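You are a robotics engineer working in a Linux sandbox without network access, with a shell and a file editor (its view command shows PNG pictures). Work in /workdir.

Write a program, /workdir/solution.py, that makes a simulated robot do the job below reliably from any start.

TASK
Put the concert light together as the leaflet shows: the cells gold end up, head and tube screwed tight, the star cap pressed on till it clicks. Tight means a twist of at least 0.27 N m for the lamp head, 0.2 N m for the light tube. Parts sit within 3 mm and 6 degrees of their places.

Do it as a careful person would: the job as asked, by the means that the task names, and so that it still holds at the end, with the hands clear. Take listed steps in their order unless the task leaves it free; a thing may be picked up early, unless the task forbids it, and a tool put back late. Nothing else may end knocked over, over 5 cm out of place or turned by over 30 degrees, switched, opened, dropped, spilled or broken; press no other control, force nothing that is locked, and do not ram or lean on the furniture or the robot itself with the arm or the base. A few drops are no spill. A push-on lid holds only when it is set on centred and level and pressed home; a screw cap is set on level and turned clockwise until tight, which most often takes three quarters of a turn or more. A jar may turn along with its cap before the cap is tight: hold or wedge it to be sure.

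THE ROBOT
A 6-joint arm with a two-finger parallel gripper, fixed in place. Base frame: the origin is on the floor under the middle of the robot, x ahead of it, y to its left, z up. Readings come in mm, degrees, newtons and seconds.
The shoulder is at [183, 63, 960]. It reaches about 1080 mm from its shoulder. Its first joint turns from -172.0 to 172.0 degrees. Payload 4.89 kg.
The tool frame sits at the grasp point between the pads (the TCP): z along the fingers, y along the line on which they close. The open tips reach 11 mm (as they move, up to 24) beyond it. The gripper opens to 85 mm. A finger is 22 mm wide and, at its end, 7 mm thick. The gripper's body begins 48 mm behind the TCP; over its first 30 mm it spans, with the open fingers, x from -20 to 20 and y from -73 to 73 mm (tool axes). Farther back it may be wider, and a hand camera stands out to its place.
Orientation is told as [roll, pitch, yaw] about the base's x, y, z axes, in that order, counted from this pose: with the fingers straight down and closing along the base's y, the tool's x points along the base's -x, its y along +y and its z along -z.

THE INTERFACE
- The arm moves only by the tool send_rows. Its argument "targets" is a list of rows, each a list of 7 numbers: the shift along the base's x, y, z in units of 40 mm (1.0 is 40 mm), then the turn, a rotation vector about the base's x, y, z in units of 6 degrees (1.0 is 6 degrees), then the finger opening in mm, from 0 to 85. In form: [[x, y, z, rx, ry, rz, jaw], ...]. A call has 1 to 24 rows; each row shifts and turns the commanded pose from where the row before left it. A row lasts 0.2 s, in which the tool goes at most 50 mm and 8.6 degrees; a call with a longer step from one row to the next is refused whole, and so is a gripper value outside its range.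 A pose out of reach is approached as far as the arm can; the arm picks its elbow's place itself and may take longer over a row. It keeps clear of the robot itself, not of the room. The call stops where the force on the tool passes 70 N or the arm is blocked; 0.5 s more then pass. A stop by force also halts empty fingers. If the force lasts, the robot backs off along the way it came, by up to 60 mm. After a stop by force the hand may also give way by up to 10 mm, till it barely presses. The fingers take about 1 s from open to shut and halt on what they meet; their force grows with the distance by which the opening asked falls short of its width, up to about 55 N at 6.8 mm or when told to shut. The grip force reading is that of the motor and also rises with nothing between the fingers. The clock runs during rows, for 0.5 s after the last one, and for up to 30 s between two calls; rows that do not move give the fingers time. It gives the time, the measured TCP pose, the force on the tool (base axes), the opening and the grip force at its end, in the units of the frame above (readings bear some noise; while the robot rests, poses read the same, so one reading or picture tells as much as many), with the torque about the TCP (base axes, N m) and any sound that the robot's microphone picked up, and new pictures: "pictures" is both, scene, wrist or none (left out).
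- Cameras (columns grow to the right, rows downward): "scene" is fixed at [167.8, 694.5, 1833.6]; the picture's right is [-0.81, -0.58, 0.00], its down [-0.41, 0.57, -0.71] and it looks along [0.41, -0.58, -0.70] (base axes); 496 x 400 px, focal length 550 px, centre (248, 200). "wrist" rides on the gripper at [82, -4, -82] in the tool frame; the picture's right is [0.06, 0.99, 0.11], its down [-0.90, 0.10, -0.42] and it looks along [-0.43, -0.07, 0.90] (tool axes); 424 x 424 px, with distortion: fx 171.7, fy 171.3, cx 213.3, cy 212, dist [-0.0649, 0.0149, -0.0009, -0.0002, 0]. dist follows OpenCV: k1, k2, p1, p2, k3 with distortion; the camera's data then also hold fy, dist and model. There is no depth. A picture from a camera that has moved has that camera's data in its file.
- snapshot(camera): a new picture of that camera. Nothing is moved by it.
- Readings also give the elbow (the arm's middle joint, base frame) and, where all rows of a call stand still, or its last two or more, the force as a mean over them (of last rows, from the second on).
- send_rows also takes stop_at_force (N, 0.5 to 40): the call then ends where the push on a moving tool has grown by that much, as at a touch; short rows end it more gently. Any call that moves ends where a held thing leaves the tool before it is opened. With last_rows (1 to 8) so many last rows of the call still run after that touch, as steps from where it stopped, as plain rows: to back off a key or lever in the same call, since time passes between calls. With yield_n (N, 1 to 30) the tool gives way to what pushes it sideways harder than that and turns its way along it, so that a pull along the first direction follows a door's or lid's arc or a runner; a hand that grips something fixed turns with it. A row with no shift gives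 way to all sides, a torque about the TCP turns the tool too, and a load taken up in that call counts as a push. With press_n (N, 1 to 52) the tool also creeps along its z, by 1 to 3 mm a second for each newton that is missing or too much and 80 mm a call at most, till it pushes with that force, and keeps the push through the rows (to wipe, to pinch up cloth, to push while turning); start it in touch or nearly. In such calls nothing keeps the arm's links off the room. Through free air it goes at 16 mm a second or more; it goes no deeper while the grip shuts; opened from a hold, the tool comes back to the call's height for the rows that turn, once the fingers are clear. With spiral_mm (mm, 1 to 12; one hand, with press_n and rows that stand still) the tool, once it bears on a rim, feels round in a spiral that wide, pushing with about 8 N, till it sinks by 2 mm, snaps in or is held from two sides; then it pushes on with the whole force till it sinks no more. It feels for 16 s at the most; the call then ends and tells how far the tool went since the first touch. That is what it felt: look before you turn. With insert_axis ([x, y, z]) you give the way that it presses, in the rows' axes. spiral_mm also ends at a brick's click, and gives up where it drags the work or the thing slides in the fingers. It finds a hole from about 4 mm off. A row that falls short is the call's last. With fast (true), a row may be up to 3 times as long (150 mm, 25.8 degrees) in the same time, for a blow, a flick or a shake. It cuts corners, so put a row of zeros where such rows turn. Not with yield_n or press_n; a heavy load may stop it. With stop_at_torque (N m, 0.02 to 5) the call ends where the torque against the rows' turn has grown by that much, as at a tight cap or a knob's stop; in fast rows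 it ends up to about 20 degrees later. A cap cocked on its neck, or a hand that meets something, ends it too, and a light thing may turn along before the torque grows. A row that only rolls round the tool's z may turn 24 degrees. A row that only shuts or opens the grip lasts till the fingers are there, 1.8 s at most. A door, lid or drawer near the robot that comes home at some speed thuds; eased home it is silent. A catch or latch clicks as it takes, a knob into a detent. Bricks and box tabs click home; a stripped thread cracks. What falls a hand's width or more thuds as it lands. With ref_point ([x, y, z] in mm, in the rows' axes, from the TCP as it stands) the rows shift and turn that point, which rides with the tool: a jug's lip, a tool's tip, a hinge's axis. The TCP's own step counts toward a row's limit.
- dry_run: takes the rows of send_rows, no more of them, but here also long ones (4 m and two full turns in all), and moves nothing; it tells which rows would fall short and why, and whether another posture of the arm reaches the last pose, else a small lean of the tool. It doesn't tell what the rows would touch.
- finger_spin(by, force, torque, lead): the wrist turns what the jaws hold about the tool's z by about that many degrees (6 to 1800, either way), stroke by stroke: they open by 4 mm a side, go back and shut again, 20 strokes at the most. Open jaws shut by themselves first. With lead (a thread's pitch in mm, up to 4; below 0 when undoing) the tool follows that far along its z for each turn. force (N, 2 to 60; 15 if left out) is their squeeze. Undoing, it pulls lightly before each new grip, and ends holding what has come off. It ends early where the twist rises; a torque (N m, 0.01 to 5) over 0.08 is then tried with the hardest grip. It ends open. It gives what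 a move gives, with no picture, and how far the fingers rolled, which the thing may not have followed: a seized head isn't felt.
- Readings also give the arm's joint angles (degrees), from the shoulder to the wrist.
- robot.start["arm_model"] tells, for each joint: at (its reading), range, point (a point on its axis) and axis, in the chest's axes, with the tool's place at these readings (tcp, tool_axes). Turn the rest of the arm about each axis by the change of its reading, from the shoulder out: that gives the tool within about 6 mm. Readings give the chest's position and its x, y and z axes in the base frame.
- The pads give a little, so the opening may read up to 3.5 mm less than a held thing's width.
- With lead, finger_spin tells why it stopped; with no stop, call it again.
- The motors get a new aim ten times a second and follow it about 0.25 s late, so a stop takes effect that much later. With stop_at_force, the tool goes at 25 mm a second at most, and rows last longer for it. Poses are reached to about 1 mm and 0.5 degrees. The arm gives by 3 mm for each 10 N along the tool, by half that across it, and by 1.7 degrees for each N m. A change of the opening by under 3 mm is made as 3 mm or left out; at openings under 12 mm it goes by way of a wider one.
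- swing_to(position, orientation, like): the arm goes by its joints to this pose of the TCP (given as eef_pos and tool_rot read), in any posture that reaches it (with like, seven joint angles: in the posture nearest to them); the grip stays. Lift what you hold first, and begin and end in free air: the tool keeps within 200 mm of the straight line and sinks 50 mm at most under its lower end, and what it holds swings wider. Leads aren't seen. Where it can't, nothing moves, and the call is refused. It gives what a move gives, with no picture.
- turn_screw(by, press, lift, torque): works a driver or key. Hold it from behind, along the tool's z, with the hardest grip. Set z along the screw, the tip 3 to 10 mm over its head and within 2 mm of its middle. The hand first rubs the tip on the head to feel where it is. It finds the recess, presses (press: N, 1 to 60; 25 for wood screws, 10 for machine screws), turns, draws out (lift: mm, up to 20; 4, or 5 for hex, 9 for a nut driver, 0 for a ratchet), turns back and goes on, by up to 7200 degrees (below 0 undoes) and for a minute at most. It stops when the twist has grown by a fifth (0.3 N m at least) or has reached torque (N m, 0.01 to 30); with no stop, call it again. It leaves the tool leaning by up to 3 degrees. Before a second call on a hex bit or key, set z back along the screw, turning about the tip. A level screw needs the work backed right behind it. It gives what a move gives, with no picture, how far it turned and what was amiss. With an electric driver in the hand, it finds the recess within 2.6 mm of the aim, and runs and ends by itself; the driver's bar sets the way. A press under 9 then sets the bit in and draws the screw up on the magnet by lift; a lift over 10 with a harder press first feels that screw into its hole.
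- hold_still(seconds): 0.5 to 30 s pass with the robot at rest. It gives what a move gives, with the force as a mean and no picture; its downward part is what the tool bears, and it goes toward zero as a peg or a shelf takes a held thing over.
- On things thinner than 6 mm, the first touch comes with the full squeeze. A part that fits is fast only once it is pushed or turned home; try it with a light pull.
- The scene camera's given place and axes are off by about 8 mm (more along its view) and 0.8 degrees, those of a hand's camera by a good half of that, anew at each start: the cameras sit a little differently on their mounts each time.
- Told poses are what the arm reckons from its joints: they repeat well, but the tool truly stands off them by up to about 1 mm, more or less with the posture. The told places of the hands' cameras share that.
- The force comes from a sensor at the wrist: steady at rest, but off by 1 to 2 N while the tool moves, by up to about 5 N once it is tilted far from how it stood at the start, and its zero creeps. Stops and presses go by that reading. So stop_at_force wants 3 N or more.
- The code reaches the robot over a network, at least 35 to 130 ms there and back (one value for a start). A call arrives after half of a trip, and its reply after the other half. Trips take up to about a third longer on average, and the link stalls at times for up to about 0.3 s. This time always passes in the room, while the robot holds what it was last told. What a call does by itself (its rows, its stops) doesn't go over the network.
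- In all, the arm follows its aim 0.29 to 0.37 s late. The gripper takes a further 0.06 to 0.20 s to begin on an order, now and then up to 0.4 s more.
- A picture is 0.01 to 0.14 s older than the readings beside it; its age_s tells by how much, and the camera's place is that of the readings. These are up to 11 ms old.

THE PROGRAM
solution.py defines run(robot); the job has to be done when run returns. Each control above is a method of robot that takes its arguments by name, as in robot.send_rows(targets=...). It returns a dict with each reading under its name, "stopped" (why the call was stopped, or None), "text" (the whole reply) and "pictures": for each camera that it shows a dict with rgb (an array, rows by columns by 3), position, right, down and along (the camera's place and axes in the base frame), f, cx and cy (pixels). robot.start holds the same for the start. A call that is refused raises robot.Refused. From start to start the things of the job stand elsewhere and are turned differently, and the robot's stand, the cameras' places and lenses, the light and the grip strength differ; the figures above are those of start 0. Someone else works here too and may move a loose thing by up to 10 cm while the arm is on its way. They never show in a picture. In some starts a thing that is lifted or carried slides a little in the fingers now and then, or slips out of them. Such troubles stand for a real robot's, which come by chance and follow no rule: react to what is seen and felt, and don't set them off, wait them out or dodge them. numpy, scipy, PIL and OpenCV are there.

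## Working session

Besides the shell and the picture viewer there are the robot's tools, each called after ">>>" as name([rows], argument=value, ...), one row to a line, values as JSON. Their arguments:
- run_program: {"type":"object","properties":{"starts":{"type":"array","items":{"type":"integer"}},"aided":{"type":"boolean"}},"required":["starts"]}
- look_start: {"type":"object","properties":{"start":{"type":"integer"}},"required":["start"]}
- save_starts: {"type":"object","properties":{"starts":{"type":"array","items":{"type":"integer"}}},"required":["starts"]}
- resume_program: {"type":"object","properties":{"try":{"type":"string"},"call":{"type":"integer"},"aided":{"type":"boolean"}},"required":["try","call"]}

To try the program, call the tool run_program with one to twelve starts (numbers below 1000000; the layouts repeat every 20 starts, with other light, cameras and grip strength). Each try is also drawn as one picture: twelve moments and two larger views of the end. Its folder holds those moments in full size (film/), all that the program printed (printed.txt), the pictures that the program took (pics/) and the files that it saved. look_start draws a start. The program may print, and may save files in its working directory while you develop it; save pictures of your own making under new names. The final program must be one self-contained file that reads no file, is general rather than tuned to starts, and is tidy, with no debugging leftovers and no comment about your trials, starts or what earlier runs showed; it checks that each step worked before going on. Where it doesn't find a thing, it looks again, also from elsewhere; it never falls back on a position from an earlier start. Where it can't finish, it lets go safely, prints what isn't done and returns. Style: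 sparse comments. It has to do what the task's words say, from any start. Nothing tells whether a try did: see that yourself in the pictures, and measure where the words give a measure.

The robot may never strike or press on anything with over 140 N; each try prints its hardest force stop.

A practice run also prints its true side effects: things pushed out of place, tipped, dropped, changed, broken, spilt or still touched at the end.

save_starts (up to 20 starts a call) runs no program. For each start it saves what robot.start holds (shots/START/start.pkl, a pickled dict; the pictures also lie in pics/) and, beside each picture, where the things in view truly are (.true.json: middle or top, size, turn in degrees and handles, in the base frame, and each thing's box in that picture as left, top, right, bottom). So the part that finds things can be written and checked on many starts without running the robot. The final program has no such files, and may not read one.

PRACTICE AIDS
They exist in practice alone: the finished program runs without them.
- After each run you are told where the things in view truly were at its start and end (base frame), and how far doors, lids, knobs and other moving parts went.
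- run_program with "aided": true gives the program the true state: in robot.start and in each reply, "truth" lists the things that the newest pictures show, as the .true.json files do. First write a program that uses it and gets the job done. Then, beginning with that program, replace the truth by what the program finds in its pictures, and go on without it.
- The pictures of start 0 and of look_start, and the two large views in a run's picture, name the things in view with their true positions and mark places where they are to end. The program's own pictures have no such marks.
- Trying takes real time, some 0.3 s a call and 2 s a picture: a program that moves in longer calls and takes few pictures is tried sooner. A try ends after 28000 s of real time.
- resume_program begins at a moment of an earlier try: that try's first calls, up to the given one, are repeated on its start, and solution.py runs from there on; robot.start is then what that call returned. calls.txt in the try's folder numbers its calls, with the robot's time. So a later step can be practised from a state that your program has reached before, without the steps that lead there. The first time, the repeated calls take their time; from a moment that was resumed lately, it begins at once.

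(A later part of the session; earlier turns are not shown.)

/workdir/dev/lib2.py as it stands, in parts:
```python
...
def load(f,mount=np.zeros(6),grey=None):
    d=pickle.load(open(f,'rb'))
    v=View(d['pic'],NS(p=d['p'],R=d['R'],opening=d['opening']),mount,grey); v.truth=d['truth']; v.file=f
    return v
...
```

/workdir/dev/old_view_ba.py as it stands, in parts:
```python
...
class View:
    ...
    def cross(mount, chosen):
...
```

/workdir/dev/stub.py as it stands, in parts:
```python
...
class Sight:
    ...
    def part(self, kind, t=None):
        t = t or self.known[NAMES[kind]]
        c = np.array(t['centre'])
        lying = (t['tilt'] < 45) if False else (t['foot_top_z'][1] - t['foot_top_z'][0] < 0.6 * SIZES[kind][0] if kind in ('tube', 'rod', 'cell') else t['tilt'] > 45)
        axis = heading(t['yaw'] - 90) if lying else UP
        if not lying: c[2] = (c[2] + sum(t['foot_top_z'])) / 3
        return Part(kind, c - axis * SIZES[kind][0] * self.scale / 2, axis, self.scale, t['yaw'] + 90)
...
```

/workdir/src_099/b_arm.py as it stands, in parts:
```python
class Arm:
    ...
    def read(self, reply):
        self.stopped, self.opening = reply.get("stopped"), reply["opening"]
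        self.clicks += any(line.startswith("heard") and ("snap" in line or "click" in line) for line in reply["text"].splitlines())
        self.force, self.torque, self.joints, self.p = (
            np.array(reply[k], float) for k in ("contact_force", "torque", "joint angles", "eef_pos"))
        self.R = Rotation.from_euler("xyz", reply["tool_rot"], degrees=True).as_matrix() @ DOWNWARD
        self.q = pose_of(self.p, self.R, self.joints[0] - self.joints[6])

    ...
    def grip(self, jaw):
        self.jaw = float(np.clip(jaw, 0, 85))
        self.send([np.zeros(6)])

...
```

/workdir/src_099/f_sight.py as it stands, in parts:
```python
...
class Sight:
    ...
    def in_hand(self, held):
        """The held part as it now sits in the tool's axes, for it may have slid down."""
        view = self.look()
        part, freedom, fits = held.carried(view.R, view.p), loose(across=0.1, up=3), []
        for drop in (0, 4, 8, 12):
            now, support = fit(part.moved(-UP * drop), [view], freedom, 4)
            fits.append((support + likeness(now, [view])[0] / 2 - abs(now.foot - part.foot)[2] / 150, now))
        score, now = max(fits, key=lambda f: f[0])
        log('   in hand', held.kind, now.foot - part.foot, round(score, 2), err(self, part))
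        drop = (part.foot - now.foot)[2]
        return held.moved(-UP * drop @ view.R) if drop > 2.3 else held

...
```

>>> run_program(starts=[200,201,202,203,204,205,206,207,208,209,210,211])

```text
start 200: the program ran to its end; ended at 1075 s after 657 calls; force stops 0; side effects: none; picture: runs/100_start200/film.png
truly, at the start (base frame, mm): slim cell middle [778.0, 282.0, 763.0], turned 41.0 degrees; slim cell middle [772.0, 243.0, 763.0], turned 15.0 degrees; slim cell middle [766.0, 203.0, 763.0], turned 86.0 degrees; glitter rod middle [760.0, 161.0, 788.0], turned -38.0 degrees; lamp head middle [698.0, -162.0, 758.0], turned -120.0 degrees; light tube middle [848.0, -53.0, 753.0], turned 163.0 degrees; star cap middle [976.0, -250.0, 745.0], turned 147.0 degrees; light grip middle [707.0, -39.0, 786.0], turned -78.0 degrees; cell holder middle [769.0, 223.0, 747.0], turned -99.0 degrees
truly, at the end (base frame, mm): glitter rod middle [707.0, -39.0, 900.0], turned 118.0 degrees; lamp head middle [707.0, -39.0, 841.0], turned 8.0 degrees; light tube middle [707.0, -39.0, 907.0], turned 42.0 degrees; star cap middle [707.0, -39.0, 965.0], turned 156.0 degrees; light grip middle [707.0, -39.0, 786.0], turned -97.0 degrees; leaflet middle [1013.0, 34.0, 862.0], turned -77.0 degrees; cell holder middle [769.0, 223.0, 747.0], turned -99.0 degrees
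The concert light is put together.

start 201: the program ran to its end; ended at 944 s after 595 calls; force stops 0; side effects: none; picture: runs/100_start201/film.png
truly, at the start (base frame, mm): slim cell middle [597.0, -21.0, 763.0], turned -106.0 degrees; slim cell middle [587.0, -59.0, 763.0], turned 20.0 degrees; slim cell middle [577.0, -98.0, 763.0], turned -147.0 degrees; glitter rod middle [566.0, -138.0, 788.0], turned 76.0 degrees; lamp head middle [624.0, -408.0, 759.0], turned 118.0 degrees; light tube middle [524.0, -487.0, 753.0], turned 123.0 degrees; star cap middle [397.0, -414.0, 746.0], turned -70.0 degrees; cell holder middle [582.0, -79.0, 748.0], turned -105.0 degrees
truly, at the end (base frame, mm): glitter rod middle [540.0, -240.0, 899.0], turned -155.0 degrees; lamp head middle [540.0, -240.0, 840.0], turned 90.0 degrees; light tube middle [540.0, -240.0, 906.0], turned -138.0 degrees; star cap middle [540.0, -240.0, 963.0], turned -46.0 degrees; light grip middle [540.0, -240.0, 786.0], turned -169.0 degrees; cell holder middle [582.0, -79.0, 748.0], turned -105.0 degrees; leaflet middle [819.0, -303.0, 861.0], turned -94.0 degrees
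The concert light is put together.

start 202: the program ran to its end; ended at 1045 s after 691 calls; force stops 0; side effects: none; picture: runs/100_start202/film.png
truly, at the start (base frame, mm): slim cell middle [579.0, 42.0, 762.0], turned 1.0 degrees; slim cell middle [578.0, 3.0, 762.0], turned 156.0 degrees; slim cell middle [577.0, -35.0, 762.0], turned 39.0 degrees; glitter rod middle [577.0, -75.0, 786.0], turned -129.0 degrees; lamp head middle [649.0, -525.0, 758.0], turned -30.0 degrees; light tube middle [495.0, -355.0, 752.0], turned -91.0 degrees; star cap middle [350.0, -586.0, 745.0], turned 5.0 degrees
truly, at the end (base frame, mm): glitter rod middle [559.0, -268.0, 893.0], turned -19.0 degrees; lamp head middle [559.0, -268.0, 836.0], turned -42.0 degrees; light tube middle [559.0, -268.0, 900.0], turned 123.0 degrees; star cap middle [559.0, -268.0, 954.0], turned 39.0 degrees; light grip middle [559.0, -268.0, 784.0], turned 141.0 degrees; leaflet middle [772.0, -205.0, 863.0], turned -97.0 degrees; cell holder middle [578.0, -16.0, 747.0], turned -91.0 degrees
Setback: the arm was stopped on its way (stopped in row 3: the held thing left the tool; the commanded pose is now the measured one).
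The concert light is put together.

start 203: the program ran to its end; ended at 1015 s after 602 calls; force stops 0; side effects: none; picture: runs/100_start203/film.png
truly, at the start (base frame, mm): slim cell middle [753.0, -74.0, 759.0], turned -80.0 degrees; slim cell middle [733.0, -112.0, 759.0], turned -154.0 degrees; glitter rod middle [692.0, -190.0, 786.0], turned 101.0 degrees; lamp head middle [626.0, -430.0, 755.0], turned 163.0 degrees; light tube middle [781.0, -363.0, 749.0], turned 81.0 degrees; star cap middle [602.0, -538.0, 741.0], turned -85.0 degrees; cell holder middle [723.0, -131.0, 743.0], turned -118.0 degrees; light grip middle [660.0, -290.0, 784.0], turned -113.0 degrees
truly, at the end (base frame, mm): glitter rod middle [660.0, -291.0, 907.0], turned -144.0 degrees; lamp head middle [660.0, -291.0, 843.0], turned -159.0 degrees; light tube middle [660.0, -291.0, 914.0], turned -26.0 degrees; star cap middle [660.0, -291.0, 976.0], turned -67.0 degrees; light grip middle [660.0, -291.0, 784.0], turned 128.0 degrees; cell holder middle [723.0, -131.0, 743.0], turned -118.0 degrees; leaflet middle [977.0, -380.0, 860.0], turned -95.0 degrees
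The concert light is put together.

start 204: the program ran to its end; ended at 1008 s after 672 calls; force stops 0; side effects: none; picture: runs/100_start204/film.png
truly, at the start (base frame, mm): slim cell middle [601.0, 156.0, 768.0], turned -63.0 degrees; slim cell middle [593.0, 116.0, 768.0], turned 158.0 degrees; slim cell middle [584.0, 76.0, 768.0], turned -148.0 degrees; glitter rod middle [575.0, 33.0, 794.0], turned -150.0 degrees; lamp head middle [499.0, -201.0, 764.0], turned -130.0 degrees; light tube middle [372.0, -464.0, 758.0], turned 155.0 degrees; star cap middle [420.0, -197.0, 750.0], turned -168.0 degrees; cell holder middle [588.0, 96.0, 752.0], turned -102.0 degrees
truly, at the end (base frame, mm): glitter rod middle [578.0, -162.0, 910.0], turned 78.0 degrees; lamp head middle [578.0, -162.0, 848.0], turned -114.0 degrees; light tube middle [578.0, -162.0, 917.0], turned -48.0 degrees; star cap middle [578.0, -162.0, 976.0], turned -153.0 degrees; light grip middle [578.0, -162.0, 791.0], turned -10.0 degrees; leaflet middle [887.0, -157.0, 879.0], turned -109.0 degrees; cell holder middle [588.0, 96.0, 752.0], turned -102.0 degrees
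The concert light is put together.

start 205: the program ran to its end; ended at 1026 s after 635 calls; force stops 0; side effects: none; picture: runs/100_start205/film.png
truly, at the start (base frame, mm): slim cell middle [592.0, 61.0, 761.0], turned 116.0 degrees; slim cell middle [611.0, 25.0, 761.0], turned -117.0 degrees; slim cell middle [630.0, -11.0, 761.0], turned -1.0 degrees; glitter rod middle [651.0, -48.0, 787.0], turned 10.0 degrees; lamp head middle [842.0, -44.0, 757.0], turned 9.0 degrees; light tube middle [695.0, -272.0, 751.0], turned 116.0 degrees; star cap middle [878.0, -304.0, 744.0], turned 40.0 degrees
truly, at the end (base frame, mm): glitter rod middle [733.0, -137.0, 900.0], turned -66.0 degrees; lamp head middle [733.0, -137.0, 840.0], turned -174.0 degrees; light tube middle [733.0, -137.0, 907.0], turned -118.0 degrees; star cap middle [733.0, -137.0, 965.0], turned 47.0 degrees; light grip middle [733.0, -137.0, 784.0], turned -136.0 degrees; cell holder middle [621.0, 7.0, 746.0], turned -62.0 degrees; leaflet middle [1054.0, -70.0, 857.0], turned -83.0 degrees
The concert light is put together.

start 206: the program ran to its end; ended at 968 s after 648 calls; force stops 0; side effects: none; picture: runs/100_start206/film.png
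truly, at the start (base frame, mm): slim cell middle [566.0, -13.0, 761.0], turned -122.0 degrees; slim cell middle [544.0, -46.0, 761.0], turned 80.0 degrees; slim cell middle [523.0, -78.0, 761.0], turned 67.0 degrees; glitter rod middle [500.0, -113.0, 786.0], turned 98.0 degrees; lamp head middle [820.0, -414.0, 757.0], turned 82.0 degrees; light tube middle [582.0, -547.0, 752.0], turned -43.0 degrees; star cap middle [526.0, -254.0, 744.0], turned -48.0 degrees; light grip middle [632.0, -193.0, 784.0], turned -93.0 degrees; cell holder middle [533.0, -62.0, 746.0], turned -124.0 degrees; leaflet middle [937.0, -129.0, 858.0], turned -107.0 degrees
truly, at the end (base frame, mm): glitter rod middle [632.0, -192.0, 896.0], turned 169.0 degrees; lamp head middle [632.0, -193.0, 838.0], turned -37.0 degrees; light tube middle [632.0, -193.0, 903.0], turned -44.0 degrees; star cap middle [632.0, -193.0, 959.0], turned -36.0 degrees; light grip middle [632.0, -193.0, 784.0], turned -21.0 degrees; cell holder middle [533.0, -62.0, 746.0], turned -124.0 degrees; leaflet middle [937.0, -129.0, 858.0], turned -107.0 degrees
The concert light is put together.

start 207: the program ran to its end; ended at 1042 s after 670 calls; force stops 0; side effects: none; picture: runs/100_start207/film.png
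truly, at the start (base frame, mm): slim cell middle [384.0, -135.0, 772.0], turned -57.0 degrees; slim cell middle [386.0, -175.0, 772.0], turned -143.0 degrees; slim cell middle [388.0, -214.0, 772.0], turned -84.0 degrees; glitter rod middle [390.0, -256.0, 797.0], turned 81.0 degrees; lamp head middle [409.0, -594.0, 768.0], turned 16.0 degrees; light tube middle [539.0, -328.0, 763.0], turned 179.0 degrees; star cap middle [288.0, -584.0, 755.0], turned -83.0 degrees
truly, at the end (base frame, mm): glitter rod middle [450.0, -351.0, 908.0], turned -80.0 degrees; lamp head middle [451.0, -351.0, 849.0], turned -115.0 degrees; light tube middle [451.0, -351.0, 914.0], turned -81.0 degrees; star cap middle [451.0, -351.0, 971.0], turned -59.0 degrees; light grip middle [451.0, -351.0, 795.0], turned 64.0 degrees; leaflet middle [670.0, -450.0, 888.0], turned -105.0 degrees; cell holder middle [387.0, -195.0, 757.0], turned -87.0 degrees
The concert light is put together.

start 208: the program ran to its end; ended at 1368 s after 884 calls; force stops 0; side effects: none; picture: runs/100_start208/film.png
truly, at the start (base frame, mm): slim cell middle [515.0, 37.0, 765.0], turned -77.0 degrees; slim cell middle [546.0, 12.0, 765.0], turned 159.0 degrees; slim cell middle [576.0, -13.0, 765.0], turned -50.0 degrees; glitter rod middle [608.0, -39.0, 790.0], turned -71.0 degrees; lamp head middle [720.0, -170.0, 761.0], turned -162.0 degrees; light tube middle [690.0, -388.0, 755.0], turned -82.0 degrees; star cap middle [521.0, -202.0, 748.0], turned -28.0 degrees; light grip middle [614.0, -212.0, 788.0], turned -86.0 degrees; cell holder middle [561.0, -1.0, 750.0], turned -39.0 degrees
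truly, at the end (base frame, mm): glitter rod middle [614.0, -211.0, 900.0], turned -3.0 degrees; lamp head middle [614.0, -212.0, 842.0], turned -10.0 degrees; light tube middle [614.0, -212.0, 907.0], turned -58.0 degrees; star cap middle [614.0, -212.0, 963.0], turned -53.0 degrees; light grip middle [614.0, -212.0, 788.0], turned -50.0 degrees; cell holder middle [561.0, -1.0, 750.0], turned -39.0 degrees; leaflet middle [911.0, -146.0, 865.0], turned -105.0 degrees
Setback: the arm was stopped on its way (stopped in row 10: the held thing left the tool; the commanded pose is now the measured one).
The concert light is put together.

start 209: the program ran to its end; ended at 1101 s after 700 calls; force stops 0; side effects: none; picture: runs/100_start209/film.png
truly, at the start (base frame, mm): slim cell middle [523.0, 275.0, 763.0], turned -119.0 degrees; slim cell middle [530.0, 237.0, 763.0], turned 85.0 degrees; slim cell middle [538.0, 199.0, 763.0], turned -157.0 degrees; glitter rod middle [546.0, 159.0, 787.0], turned -107.0 degrees; lamp head middle [590.0, -209.0, 759.0], turned 108.0 degrees; light tube middle [540.0, -100.0, 754.0], turned 180.0 degrees; star cap middle [666.0, -322.0, 746.0], turned 165.0 degrees; light grip middle [618.0, -15.0, 785.0], turned -86.0 degrees; leaflet middle [767.0, 140.0, 870.0], turned -85.0 degrees; cell holder middle [534.0, 218.0, 748.0], turned -79.0 degrees
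truly, at the end (base frame, mm): glitter rod middle [618.0, -14.0, 896.0], turned 155.0 degrees; lamp head middle [618.0, -15.0, 838.0], turned -155.0 degrees; light tube middle [618.0, -15.0, 902.0], turned -20.0 degrees; star cap middle [618.0, -15.0, 957.0], turned -170.0 degrees; light grip middle [618.0, -15.0, 785.0], turned 74.0 degrees; leaflet middle [767.0, 140.0, 870.0], turned -85.0 degrees; cell holder middle [534.0, 218.0, 748.0], turned -79.0 degrees
Setback: the cell 3 could not be lifted (stopped in row 5: the held thing left the tool; the commanded pose is now the measured one).
The concert light is put together.

start 210: the program ran to its end; ended at 1118 s after 729 calls; force stops 0; side effects: none; picture: runs/100_start210/film.png
truly, at the start (base frame, mm): slim cell middle [431.0, 162.0, 763.0], turned -169.0 degrees; slim cell middle [421.0, 125.0, 763.0], turned 164.0 degrees; slim cell middle [411.0, 89.0, 763.0], turned 150.0 degrees; glitter rod middle [401.0, 51.0, 787.0], turned 142.0 degrees; lamp head middle [532.0, 46.0, 759.0], turned -101.0 degrees; light tube middle [523.0, -292.0, 753.0], turned -180.0 degrees; star cap middle [443.0, -101.0, 746.0], turned 43.0 degrees; cell holder middle [416.0, 107.0, 748.0], turned -105.0 degrees; leaflet middle [725.0, 3.0, 879.0], turned -93.0 degrees; light grip middle [549.0, -57.0, 784.0], turned -86.0 degrees
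truly, at the end (base frame, mm): glitter rod middle [549.0, -57.0, 892.0], turned 62.0 degrees; lamp head middle [549.0, -57.0, 836.0], turned -144.0 degrees; light tube middle [549.0, -57.0, 898.0], turned 101.0 degrees; star cap middle [549.0, -57.0, 952.0], turned 56.0 degrees; light grip middle [549.0, -57.0, 784.0], turned 6.0 degrees; leaflet middle [725.0, 3.0, 879.0], turned -93.0 degrees; cell holder middle [416.0, 107.0, 748.0], turned -105.0 degrees
Setback: the arm was stopped on its way (stopped in row 13: the held thing left the tool; the commanded pose is now the measured one).
The concert light is put together.

start 211: the program ran to its end; ended at 1095 s after 708 calls; force stops 0; side effects: none; picture: runs/100_start211/film.png
truly, at the start (base frame, mm): slim cell middle [708.0, 112.0, 764.0], turned -34.0 degrees; slim cell middle [708.0, 74.0, 764.0], turned 96.0 degrees; slim cell middle [708.0, 35.0, 764.0], turned 117.0 degrees; glitter rod middle [708.0, -5.0, 788.0], turned 77.0 degrees; lamp head middle [615.0, -473.0, 760.0], turned 58.0 degrees; light tube middle [600.0, -257.0, 754.0], turned -161.0 degrees; star cap middle [796.0, -149.0, 747.0], turned -152.0 degrees; light grip middle [693.0, -124.0, 786.0], turned -89.0 degrees; cell holder middle [708.0, 55.0, 749.0], turned -90.0 degrees; leaflet middle [949.0, -49.0, 865.0], turned -88.0 degrees
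truly, at the end (base frame, mm): glitter rod middle [693.0, -124.0, 896.0], turned -28.0 degrees; lamp head middle [693.0, -124.0, 839.0], turned 101.0 degrees; light tube middle [693.0, -124.0, 903.0], turned -110.0 degrees; star cap middle [693.0, -124.0, 958.0], turned -123.0 degrees; light grip middle [693.0, -124.0, 786.0], turned 35.0 degrees; cell holder middle [708.0, 55.0, 749.0], turned -90.0 degrees; leaflet middle [949.0, -49.0, 865.0], turned -88.0 degrees
The concert light is put together.
```

View /workdir/runs/100_start209/film.png

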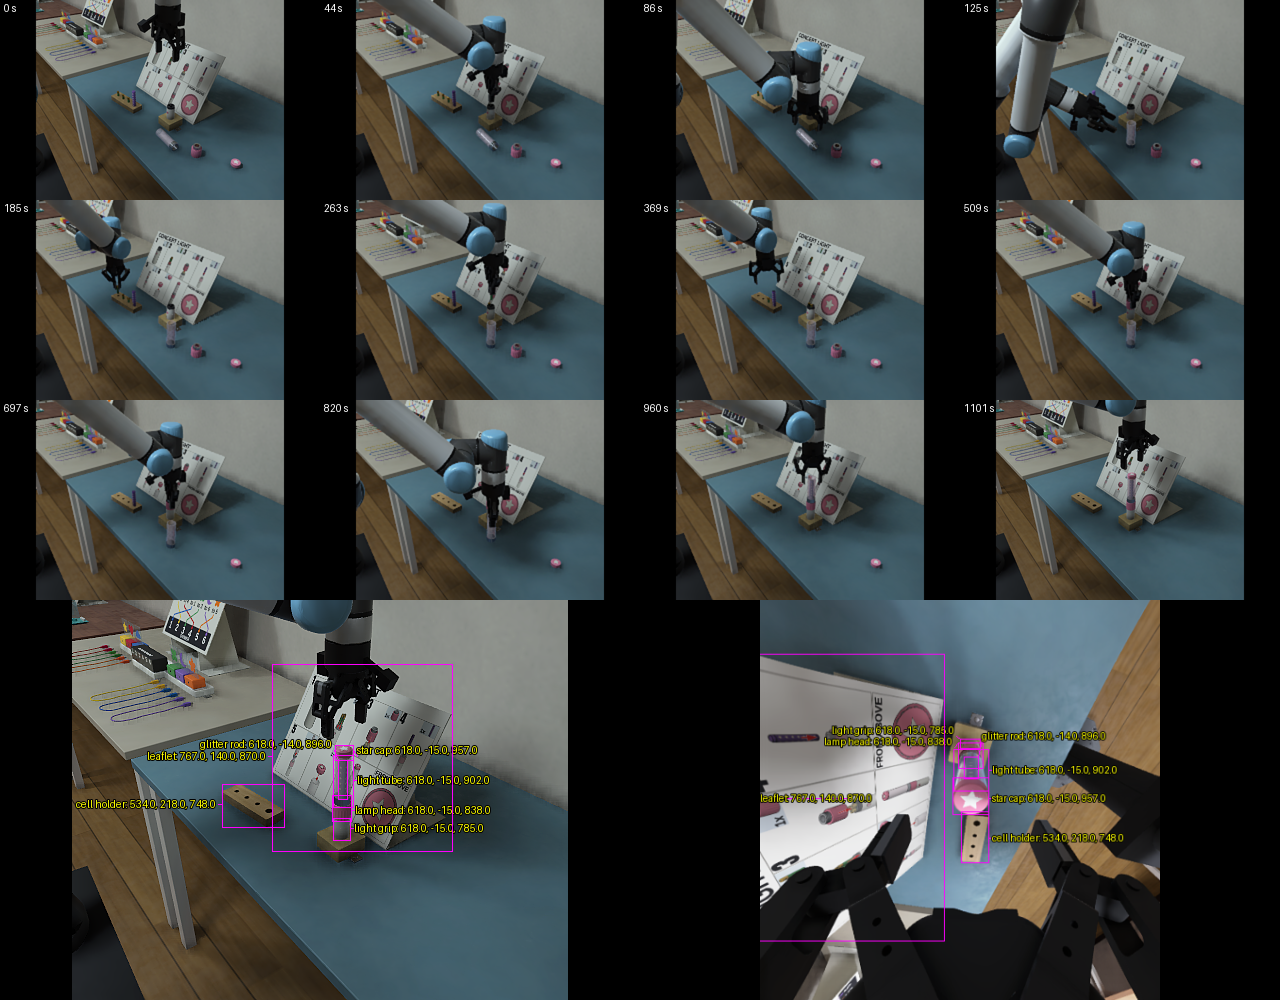

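View /workdir/runs/100_start208/film.png

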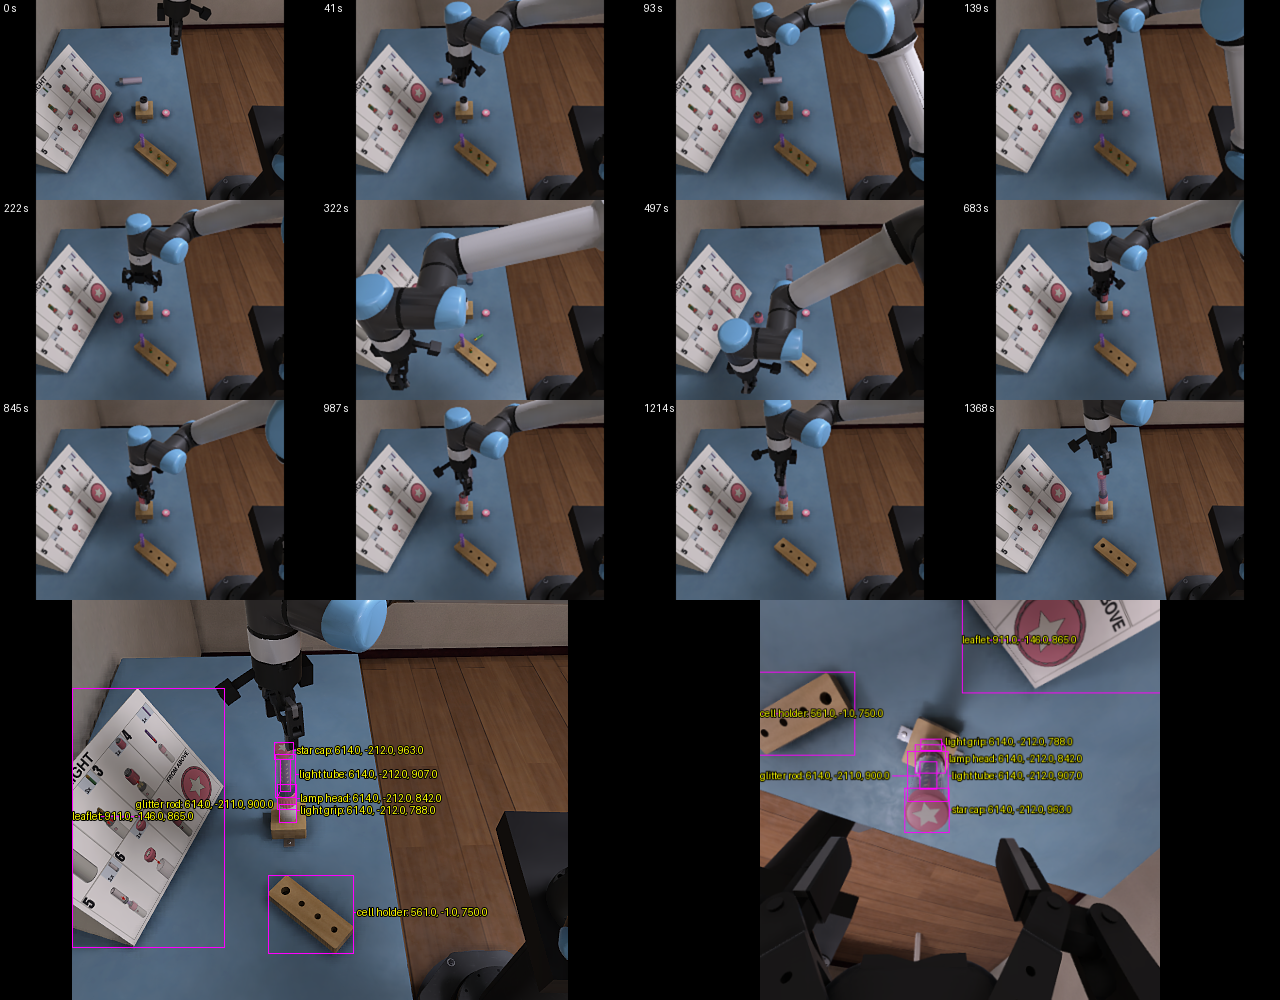

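```bash
cd /workdir && ls runs/100_start209 runs/100_start209/film && ls runs/100_start209/pics | head -10 && ls runs/100_start209/pics | wc -l && head -20 runs/100_start209/calls.txt && cat runs/100_start209/printed.txt; cat dev/hooks.py
```

```text
runs/100_start209:
calls.txt
film
film.png
pics
printed.txt
solution.py

runs/100_start209/film:
00_0s.png
01_44s.png
02_86s.png
03_125s.png
04_185s.png
05_263s.png
06_369s.png
07_509s.png
08_697s.png
09_820s.png
10_960s.png
11_1101s.png
000_scene.json
000_scene.png
000_wrist.json
000_wrist.png
003_wrist.json
003_wrist.png
007_wrist.json
007_wrist.png
010_wrist.json
010_wrist.png
200
1 3.1 s send_rows
2 4.0 s send_rows
3 4.1 s snapshot
4 6.7 s send_rows
5 7.6 s send_rows
6 7.7 s snapshot
7 10.3 s send_rows
8 11.2 s send_rows
9 11.3 s snapshot
10 13.6 s send_rows
11 14.6 s send_rows
12 14.7 s snapshot
13 17.0 s send_rows
14 17.9 s send_rows
15 18.1 s snapshot
16 20.6 s send_rows
17 21.5 s send_rows
18 21.6 s snapshot
19 24.8 s send_rows
20 29.6 s send_rows
Setback: the cell 3 could not be lifted (stopped in row 5: the held thing left the tool; the commanded pose is now the measured one).
The concert light is put together.

# ---- development hooks ----
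import pickle as _pk, sys as _sys, time as _time, traceback as _tb
np.set_printoptions(precision=2, suppress=True, linewidth=200)
_LOG = open('log.txt', 'w'); _CALLS = open('moves.txt', 'w')
def log(*a):
    print(f'[{_Spy.n}]', *a, file=_LOG, flush=True)
_NAMES = {'cell': 'slim cell', 'rod': 'glitter rod', 'head': 'lamp head', 'tube': 'light tube', 'cap': 'star cap', 'grip': 'light grip'}
def err(sight, part):
    T = [t for t in _Spy.truth or [] if t['name'] == _NAMES[part.kind]]
    if not T: return ''
    t = min(T, key=lambda t: norm(t['centre'] - part.middle))
    return 'err %s tilt %d' % ((part.middle - t['centre']).round(1), t['tilt'])
def rel(arm, kind):
    if not _Spy.truth: return ''
    names = {'head': ('lamp head', 'light grip'), 'tube': ('light tube', 'lamp head')}[kind]
    T = {t['name']: t for t in arm.robot._r.snapshot(camera='wrist').get('truth') or []}
    _Spy.n += 1
    if not all(n in T for n in names): return 'rel ?'
    return 'rel %d low %d' % (wrap(T[names[0]]['yaw'] - T[names[1]]['yaw']), T[names[1]]['yaw'])
_MODEL = {'at': [-2.1, 2.77, 0.0, 91.45, 94.26, 90.01, -2.01], 'range': [[-170.0, 170.0], [-95.0, 112.0], [0.0, 0.0], [2.0, 164.0], [-66.0, 273.0], [-170.0, 170.0], [-175.0, 175.0]], 'point': [[60.0, 0.0, 0.0], [65.1, 137.9, 0.0], [65.1, 137.9, 0.0], [80.8, 6.2, 424.5], [471.4, -8.1, 395.7], [476.1, 118.8, 395.7], [576.1, 115.1, 295.7]], 'axis': [[0.0, 0.0, 1.0], [0.0367, 0.9993, 0.0], [0.0, 0.0, 0.0], [0.0367, 0.9993, 0.0], [-0.0367, -0.9993, 0.0], [-0.9993, 0.0367, -0.0008], [0.0008, -0.0002, -1.0]], 'slides': [False, False, False, False, False, False, False], 'tcp': [576.2, 115.1, 153.7], 'tool_axes': [[-1.0, 0.0016, -0.0008], [0.0016, 1.0, -0.0002], [0.0008, -0.0002, -1.0]]}
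class _Spy:
    n = 0; truth = None
    def __init__(s, r):
        s._r = r; s.start = dict(r.start); s.start.setdefault('arm_model', _MODEL); s.Refused = r.Refused; s.last = r.start; s.k = 0
    def __getattr__(s, name):
        f = getattr(s._r, name)
        def call(**kw):
            r = f(**kw); _Spy.n += 1
            st = [fr.name for fr in _tb.extract_stack() if fr.filename == _tb.extract_stack()[-1].filename or True]
            st = [n for n in st[st.index('run') + 2:-1] if n not in ('send', 'look', 'attempt', 'look_from', '<lambda>', '<listcomp>')]
            if 'eef_pos' in r:
                s.last = r
                extra = [l[:90] for l in r['text'].split('\n') if l.split(':')[0] not in ('time', 'eef_pos', 'tool_rot', 'contact_force', 'torque', 'opening', 'grasp_force', 'joint angles', 'elbow', 'chest position', 'chest axes', 'mean force', "joints allow a turn about the tool's z of")]
                print(_Spy.n, '.'.join(st), r['time'], r['eef_pos'], r['tool_rot'], 'F', r['contact_force'], 'T', r['torque'], 'o', r['opening'], extra or '', file=_CALLS, flush=True)
                for l in extra:
                    if l.startswith('heard'): log('   ', l)
            if 'wrist' in (r.get('pictures') or {}):
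                _pk.dump(dict(pic=r['pictures']['wrist'], p=np.array(s.last['eef_pos']), R=Rotation.from_euler('xyz', s.last['tool_rot'], degrees=True).as_matrix() @ DOWNWARD,
                              truth=r.get('truth'), opening=s.last['opening'], stack=st, call=_Spy.n), open(f"{s.k:03d}_{'.'.join(st[:3])}.pkl", 'wb'))
                s.k += 1
                _Spy.truth = r.get('truth')
            return r
        return call
_run = run
def run(robot):
    t = _time.process_time()
    try:
        _run(_Spy(robot))
    finally:
        log('cpu', round(_time.process_time() - t))
```

```bash
cd /workdir && cat runs/100_start209/pics/010_wrist.json; cat > dev/gold.py <<'EOF'
import sys, json, glob, numpy as np, cv2
def crops(run, grip, head):
    s = (head - grip[2]) / 55
    top = np.array([grip[0], grip[1], grip[2] + 45 * s])
    out = []
    for f in sorted(glob.glob(f'{run}/pics/*_wrist.json')):
        d = json.load(open(f))
        R = np.array([d['right'], d['down'], d['along']]); v = R @ (top - d['position'])
        if v[2] < 50 or np.linalg.norm(v) > 260 or np.hypot(*v[:2]) / v[2] > 0.6: continue
        u = np.array([d['cx'], d['cy']]) + d['f'] * v[:2] / v[2]
        im = cv2.imread(f.replace('.json', '.png')); r = int(d['f'] * 24 / v[2])
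        c = cv2.resize(cv2.getRectSubPix(im, (2 * r, 2 * r), tuple(map(float, u))), (200, 200), interpolation=cv2.INTER_CUBIC)
        m = c[50:150, 50:150].astype(float) + 3
        gold = ((m[..., 2] / m[..., 0] > 1.9) & (m[..., 1] / m[..., 0] > 1.5) & (m[..., 2] > 50)).mean()
        out.append((gold, f, c))
    return out
def sheet(n, table):
    tiles = []
    for k, (x, y, z, h) in table.items():
        g, f, c = max(crops(f'runs/{n}_start{k}', (x, y, z), h), key=lambda o: o[0])
        cv2.putText(c, f"{k} #{f.split('/')[-1][:3]}", (3, 15), 0, 0.5, (255, 255, 255), 1)
        tiles.append(c)
    while len(tiles) % 6: tiles.append(tiles[0] * 0)
    cv2.imwrite('pics/m1.png', np.vstack([np.hstack(tiles[i:i + 6]) for i in range(0, len(tiles), 6)]))
EOF
python - <<'EOF'
exec(open('dev/gold.py').read())
sheet('100', {200:(707,-39,786,841),201:(540,-240,786,840),202:(559,-268,784,836),203:(660,-291,784,843),204:(578,-162,791,848),205:(733,-137,784,840),206:(632,-193,784,838),207:(451,-351,795,849),208:(614,-212,788,842),209:(618,-15,785,838),210:(549,-57,784,836),211:(693,-124,786,839)})
EOF
```

```text
{"position": [402.0, 96.4, 1210.2], "right": [-0.0561, 0.9985, 0.0056], "down": [0.8604, 0.0455, 0.5077], "along": [0.5066, 0.0333, -0.8616], "f": 181.6, "cx": 224.7, "cy": 211.3, "fy": 181.9, "dist": [-0.0632, 0.0214, -0.0018, -0.0014, 0], "model": "radial", "age_s": 0.09}
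```

View /workdir/pics/m1.png

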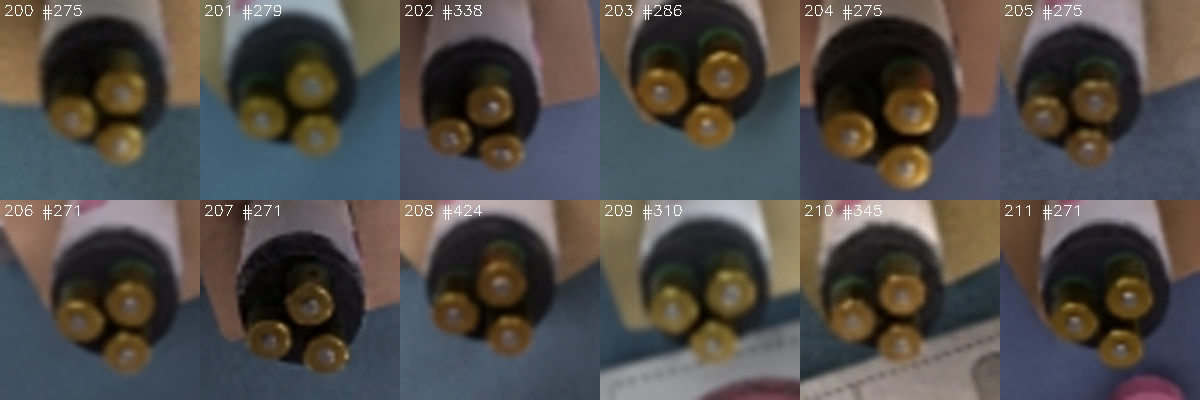

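```bash
cd /workdir && cat > dev/lint.py <<'EOF'
import ast, re
src = open('solution.py').read(); tree = ast.parse(src)
for f in ast.walk(tree):
    if isinstance(f, ast.FunctionDef):
        st = {n.id for n in ast.walk(f) if isinstance(n, ast.Name) and isinstance(n.ctx, ast.Store)} | {a.arg for a in f.args.args}
        ld = {n.id for n in ast.walk(f) if isinstance(n, ast.Name) and isinstance(n.ctx, ast.Load)}
        if st - ld - {'_', 'self'}: print('unused in', f.name, st - ld - {'_', 'self'})
        if len(re.findall(r'\b' + f.name + r'\b', src)) < 2: print('never called', f.name)
for n in tree.body:
    if isinstance(n, (ast.Import, ast.ImportFrom)):
        for a in n.names:
            if len(re.findall(r'\b' + (a.asname or a.name) + r'\b', src)) < 2: print('import', a.name)
for a in set(re.findall(r'self\.(\w+)', src)):
    if len(re.findall(r'\.' + a + r'\b', src)) < 2 and 'def ' + a not in src: print('attr', a)
print('longest', sorted(map(len, src.splitlines()))[-5:], 'over 120:', sum(len(l) > 120 for l in src.splitlines()))
print([l.strip() for l in src.splitlines() if l.strip().startswith('#')])
EOF
python dev/lint.py
python - <<'EOF'
import json, glob, numpy as np, cv2
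L = {200:(1013,34,862,-77),201:(819,-303,861,-94),202:(772,-205,863,-97),203:(977,-380,860,-95),204:(887,-157,879,-109),205:(1054,-70,857,-83),206:(937,-129,858,-107),207:(670,-450,888,-105),208:(911,-146,865,-105),209:(767,140,870,-85),210:(725,3,879,-93),211:(949,-49,865,-88)}
tiles=[]
for k,(x,y,z,a) in L.items():
    a=np.radians(a); u=np.array([np.cos(a),np.sin(a),0]); b=np.cross([0,0,1],u); v=0.588*b+0.809*np.array([0,0,1]); n=np.cross(u,v)
    g=np.mgrid[170:-170:250j,-220:220:320j]; P=np.array([x,y,z])+g[0][...,None]*v+g[1][...,None]*u
    best=None
    for f in sorted(glob.glob(f'runs/100_start{k}/pics/*_wrist.json')):
        d=json.load(open(f)); R=np.array([d['right'],d['down'],d['along']]); c=R@(np.array([x,y,z])-d['position'])
        off=np.hypot(c[0],c[1]+0.3*c[2])/max(c[2],1); face=-(np.array([x,y,z])-d['position'])@n/np.linalg.norm(c)
        s=face/np.linalg.norm(c)*(off<0.55)
        if best is None or s>best[0]: best=(s,f,d,R)
    s,f,d,R=best
    Q=(P-d['position'])@R.T
    px=cv2.projectPoints(Q.reshape(-1,3),np.zeros(3),np.zeros(3),np.array([[d['f'],0,d['cx']],[0,d['fy'],d['cy']],[0,0,1]]),np.array(d['dist'],float))[0].reshape(250,320,2).astype(np.float32)
    t=cv2.remap(cv2.imread(f.replace('.json','.png')),px,None,cv2.INTER_CUBIC); cv2.putText(t,str(k),(3,15),0,0.5,(0,255,255),1); tiles.append(t)
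cv2.imwrite('pics/m2.png',np.vstack([np.hstack(tiles[i:i+4]) for i in range(0,12,4)]))
EOF
```

```text
never called run
unused in in_hand {'score'}
longest [131, 131, 131, 134, 140] over 120: 21
['# At scale 1, from the foot up: where each section ends, its radius and its colour.', "# The holes in a part's top: how many, how far off its axis, and their radius.", '# Edges of a wide open finger, its link and the palm, in tool axes.', '# Middle and spread of each colour, as logarithms: red to blue, green to both, brightness to that of the table.', '# Seen through the standing tube, the table is only a little redder than round about.', '# At scale 1: how high a part stands in its holder, and how deep.', "# At scale 1: how far above a part's foot the fingertips go, when it stands and when it lies.", '# What a part goes onto, and at scale 1 how deep: when it is let go, and in the end.', "# The twist to be felt, in N m: at least, with a margin for the sensor's noise, and if the grip holds still for it."]
```

View /workdir/pics/m2.png

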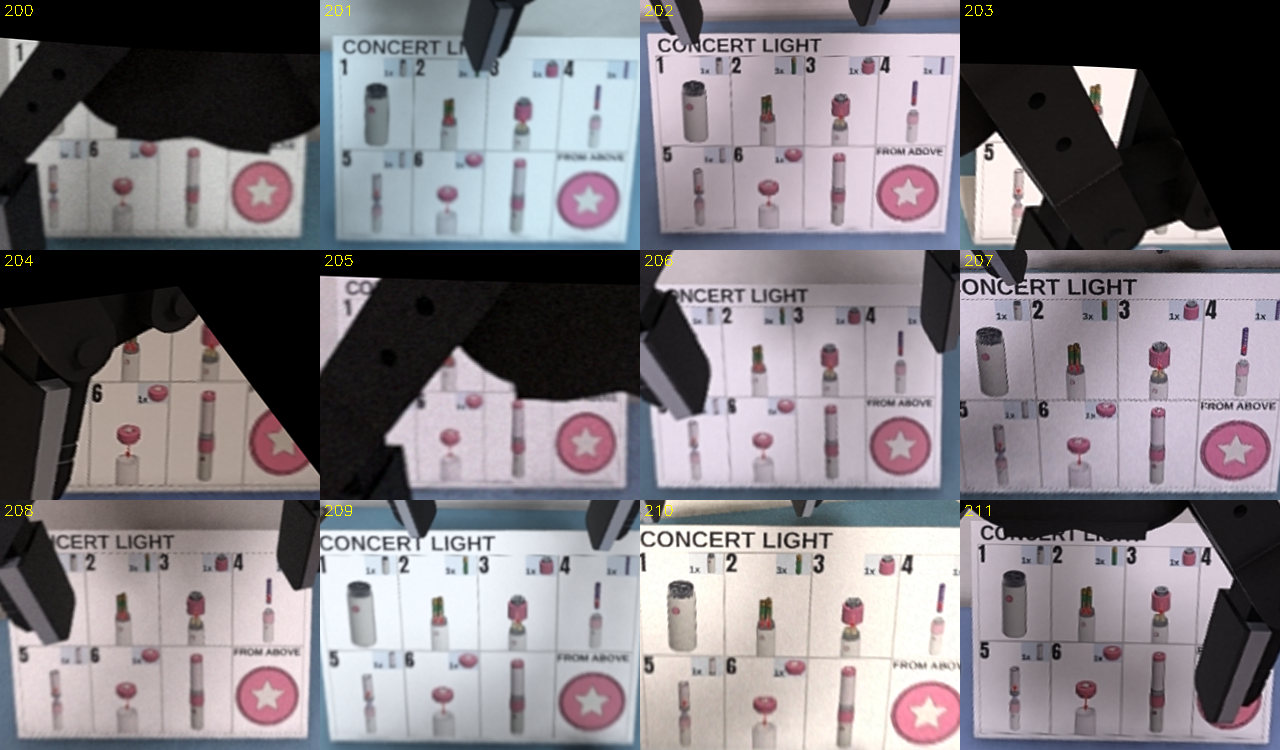

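```bash
cd /workdir && cp solution.py final_100.py && python - <<'EOF'
p='src/f_sight.py'; s=open(p).read()
s=s.replace("        score, now = max(fits, key=lambda f: f[0])\n","        now = max(fits, key=lambda f: f[0])[1]\n").replace("now.foot - part.foot, round(score, 2), err","now.foot - part.foot, round(max(f[0] for f in fits), 2), err")
open(p,'w').write(s)
EOF
./build.sh dev
```

```text
 1269  7956 64708 solution.py
```

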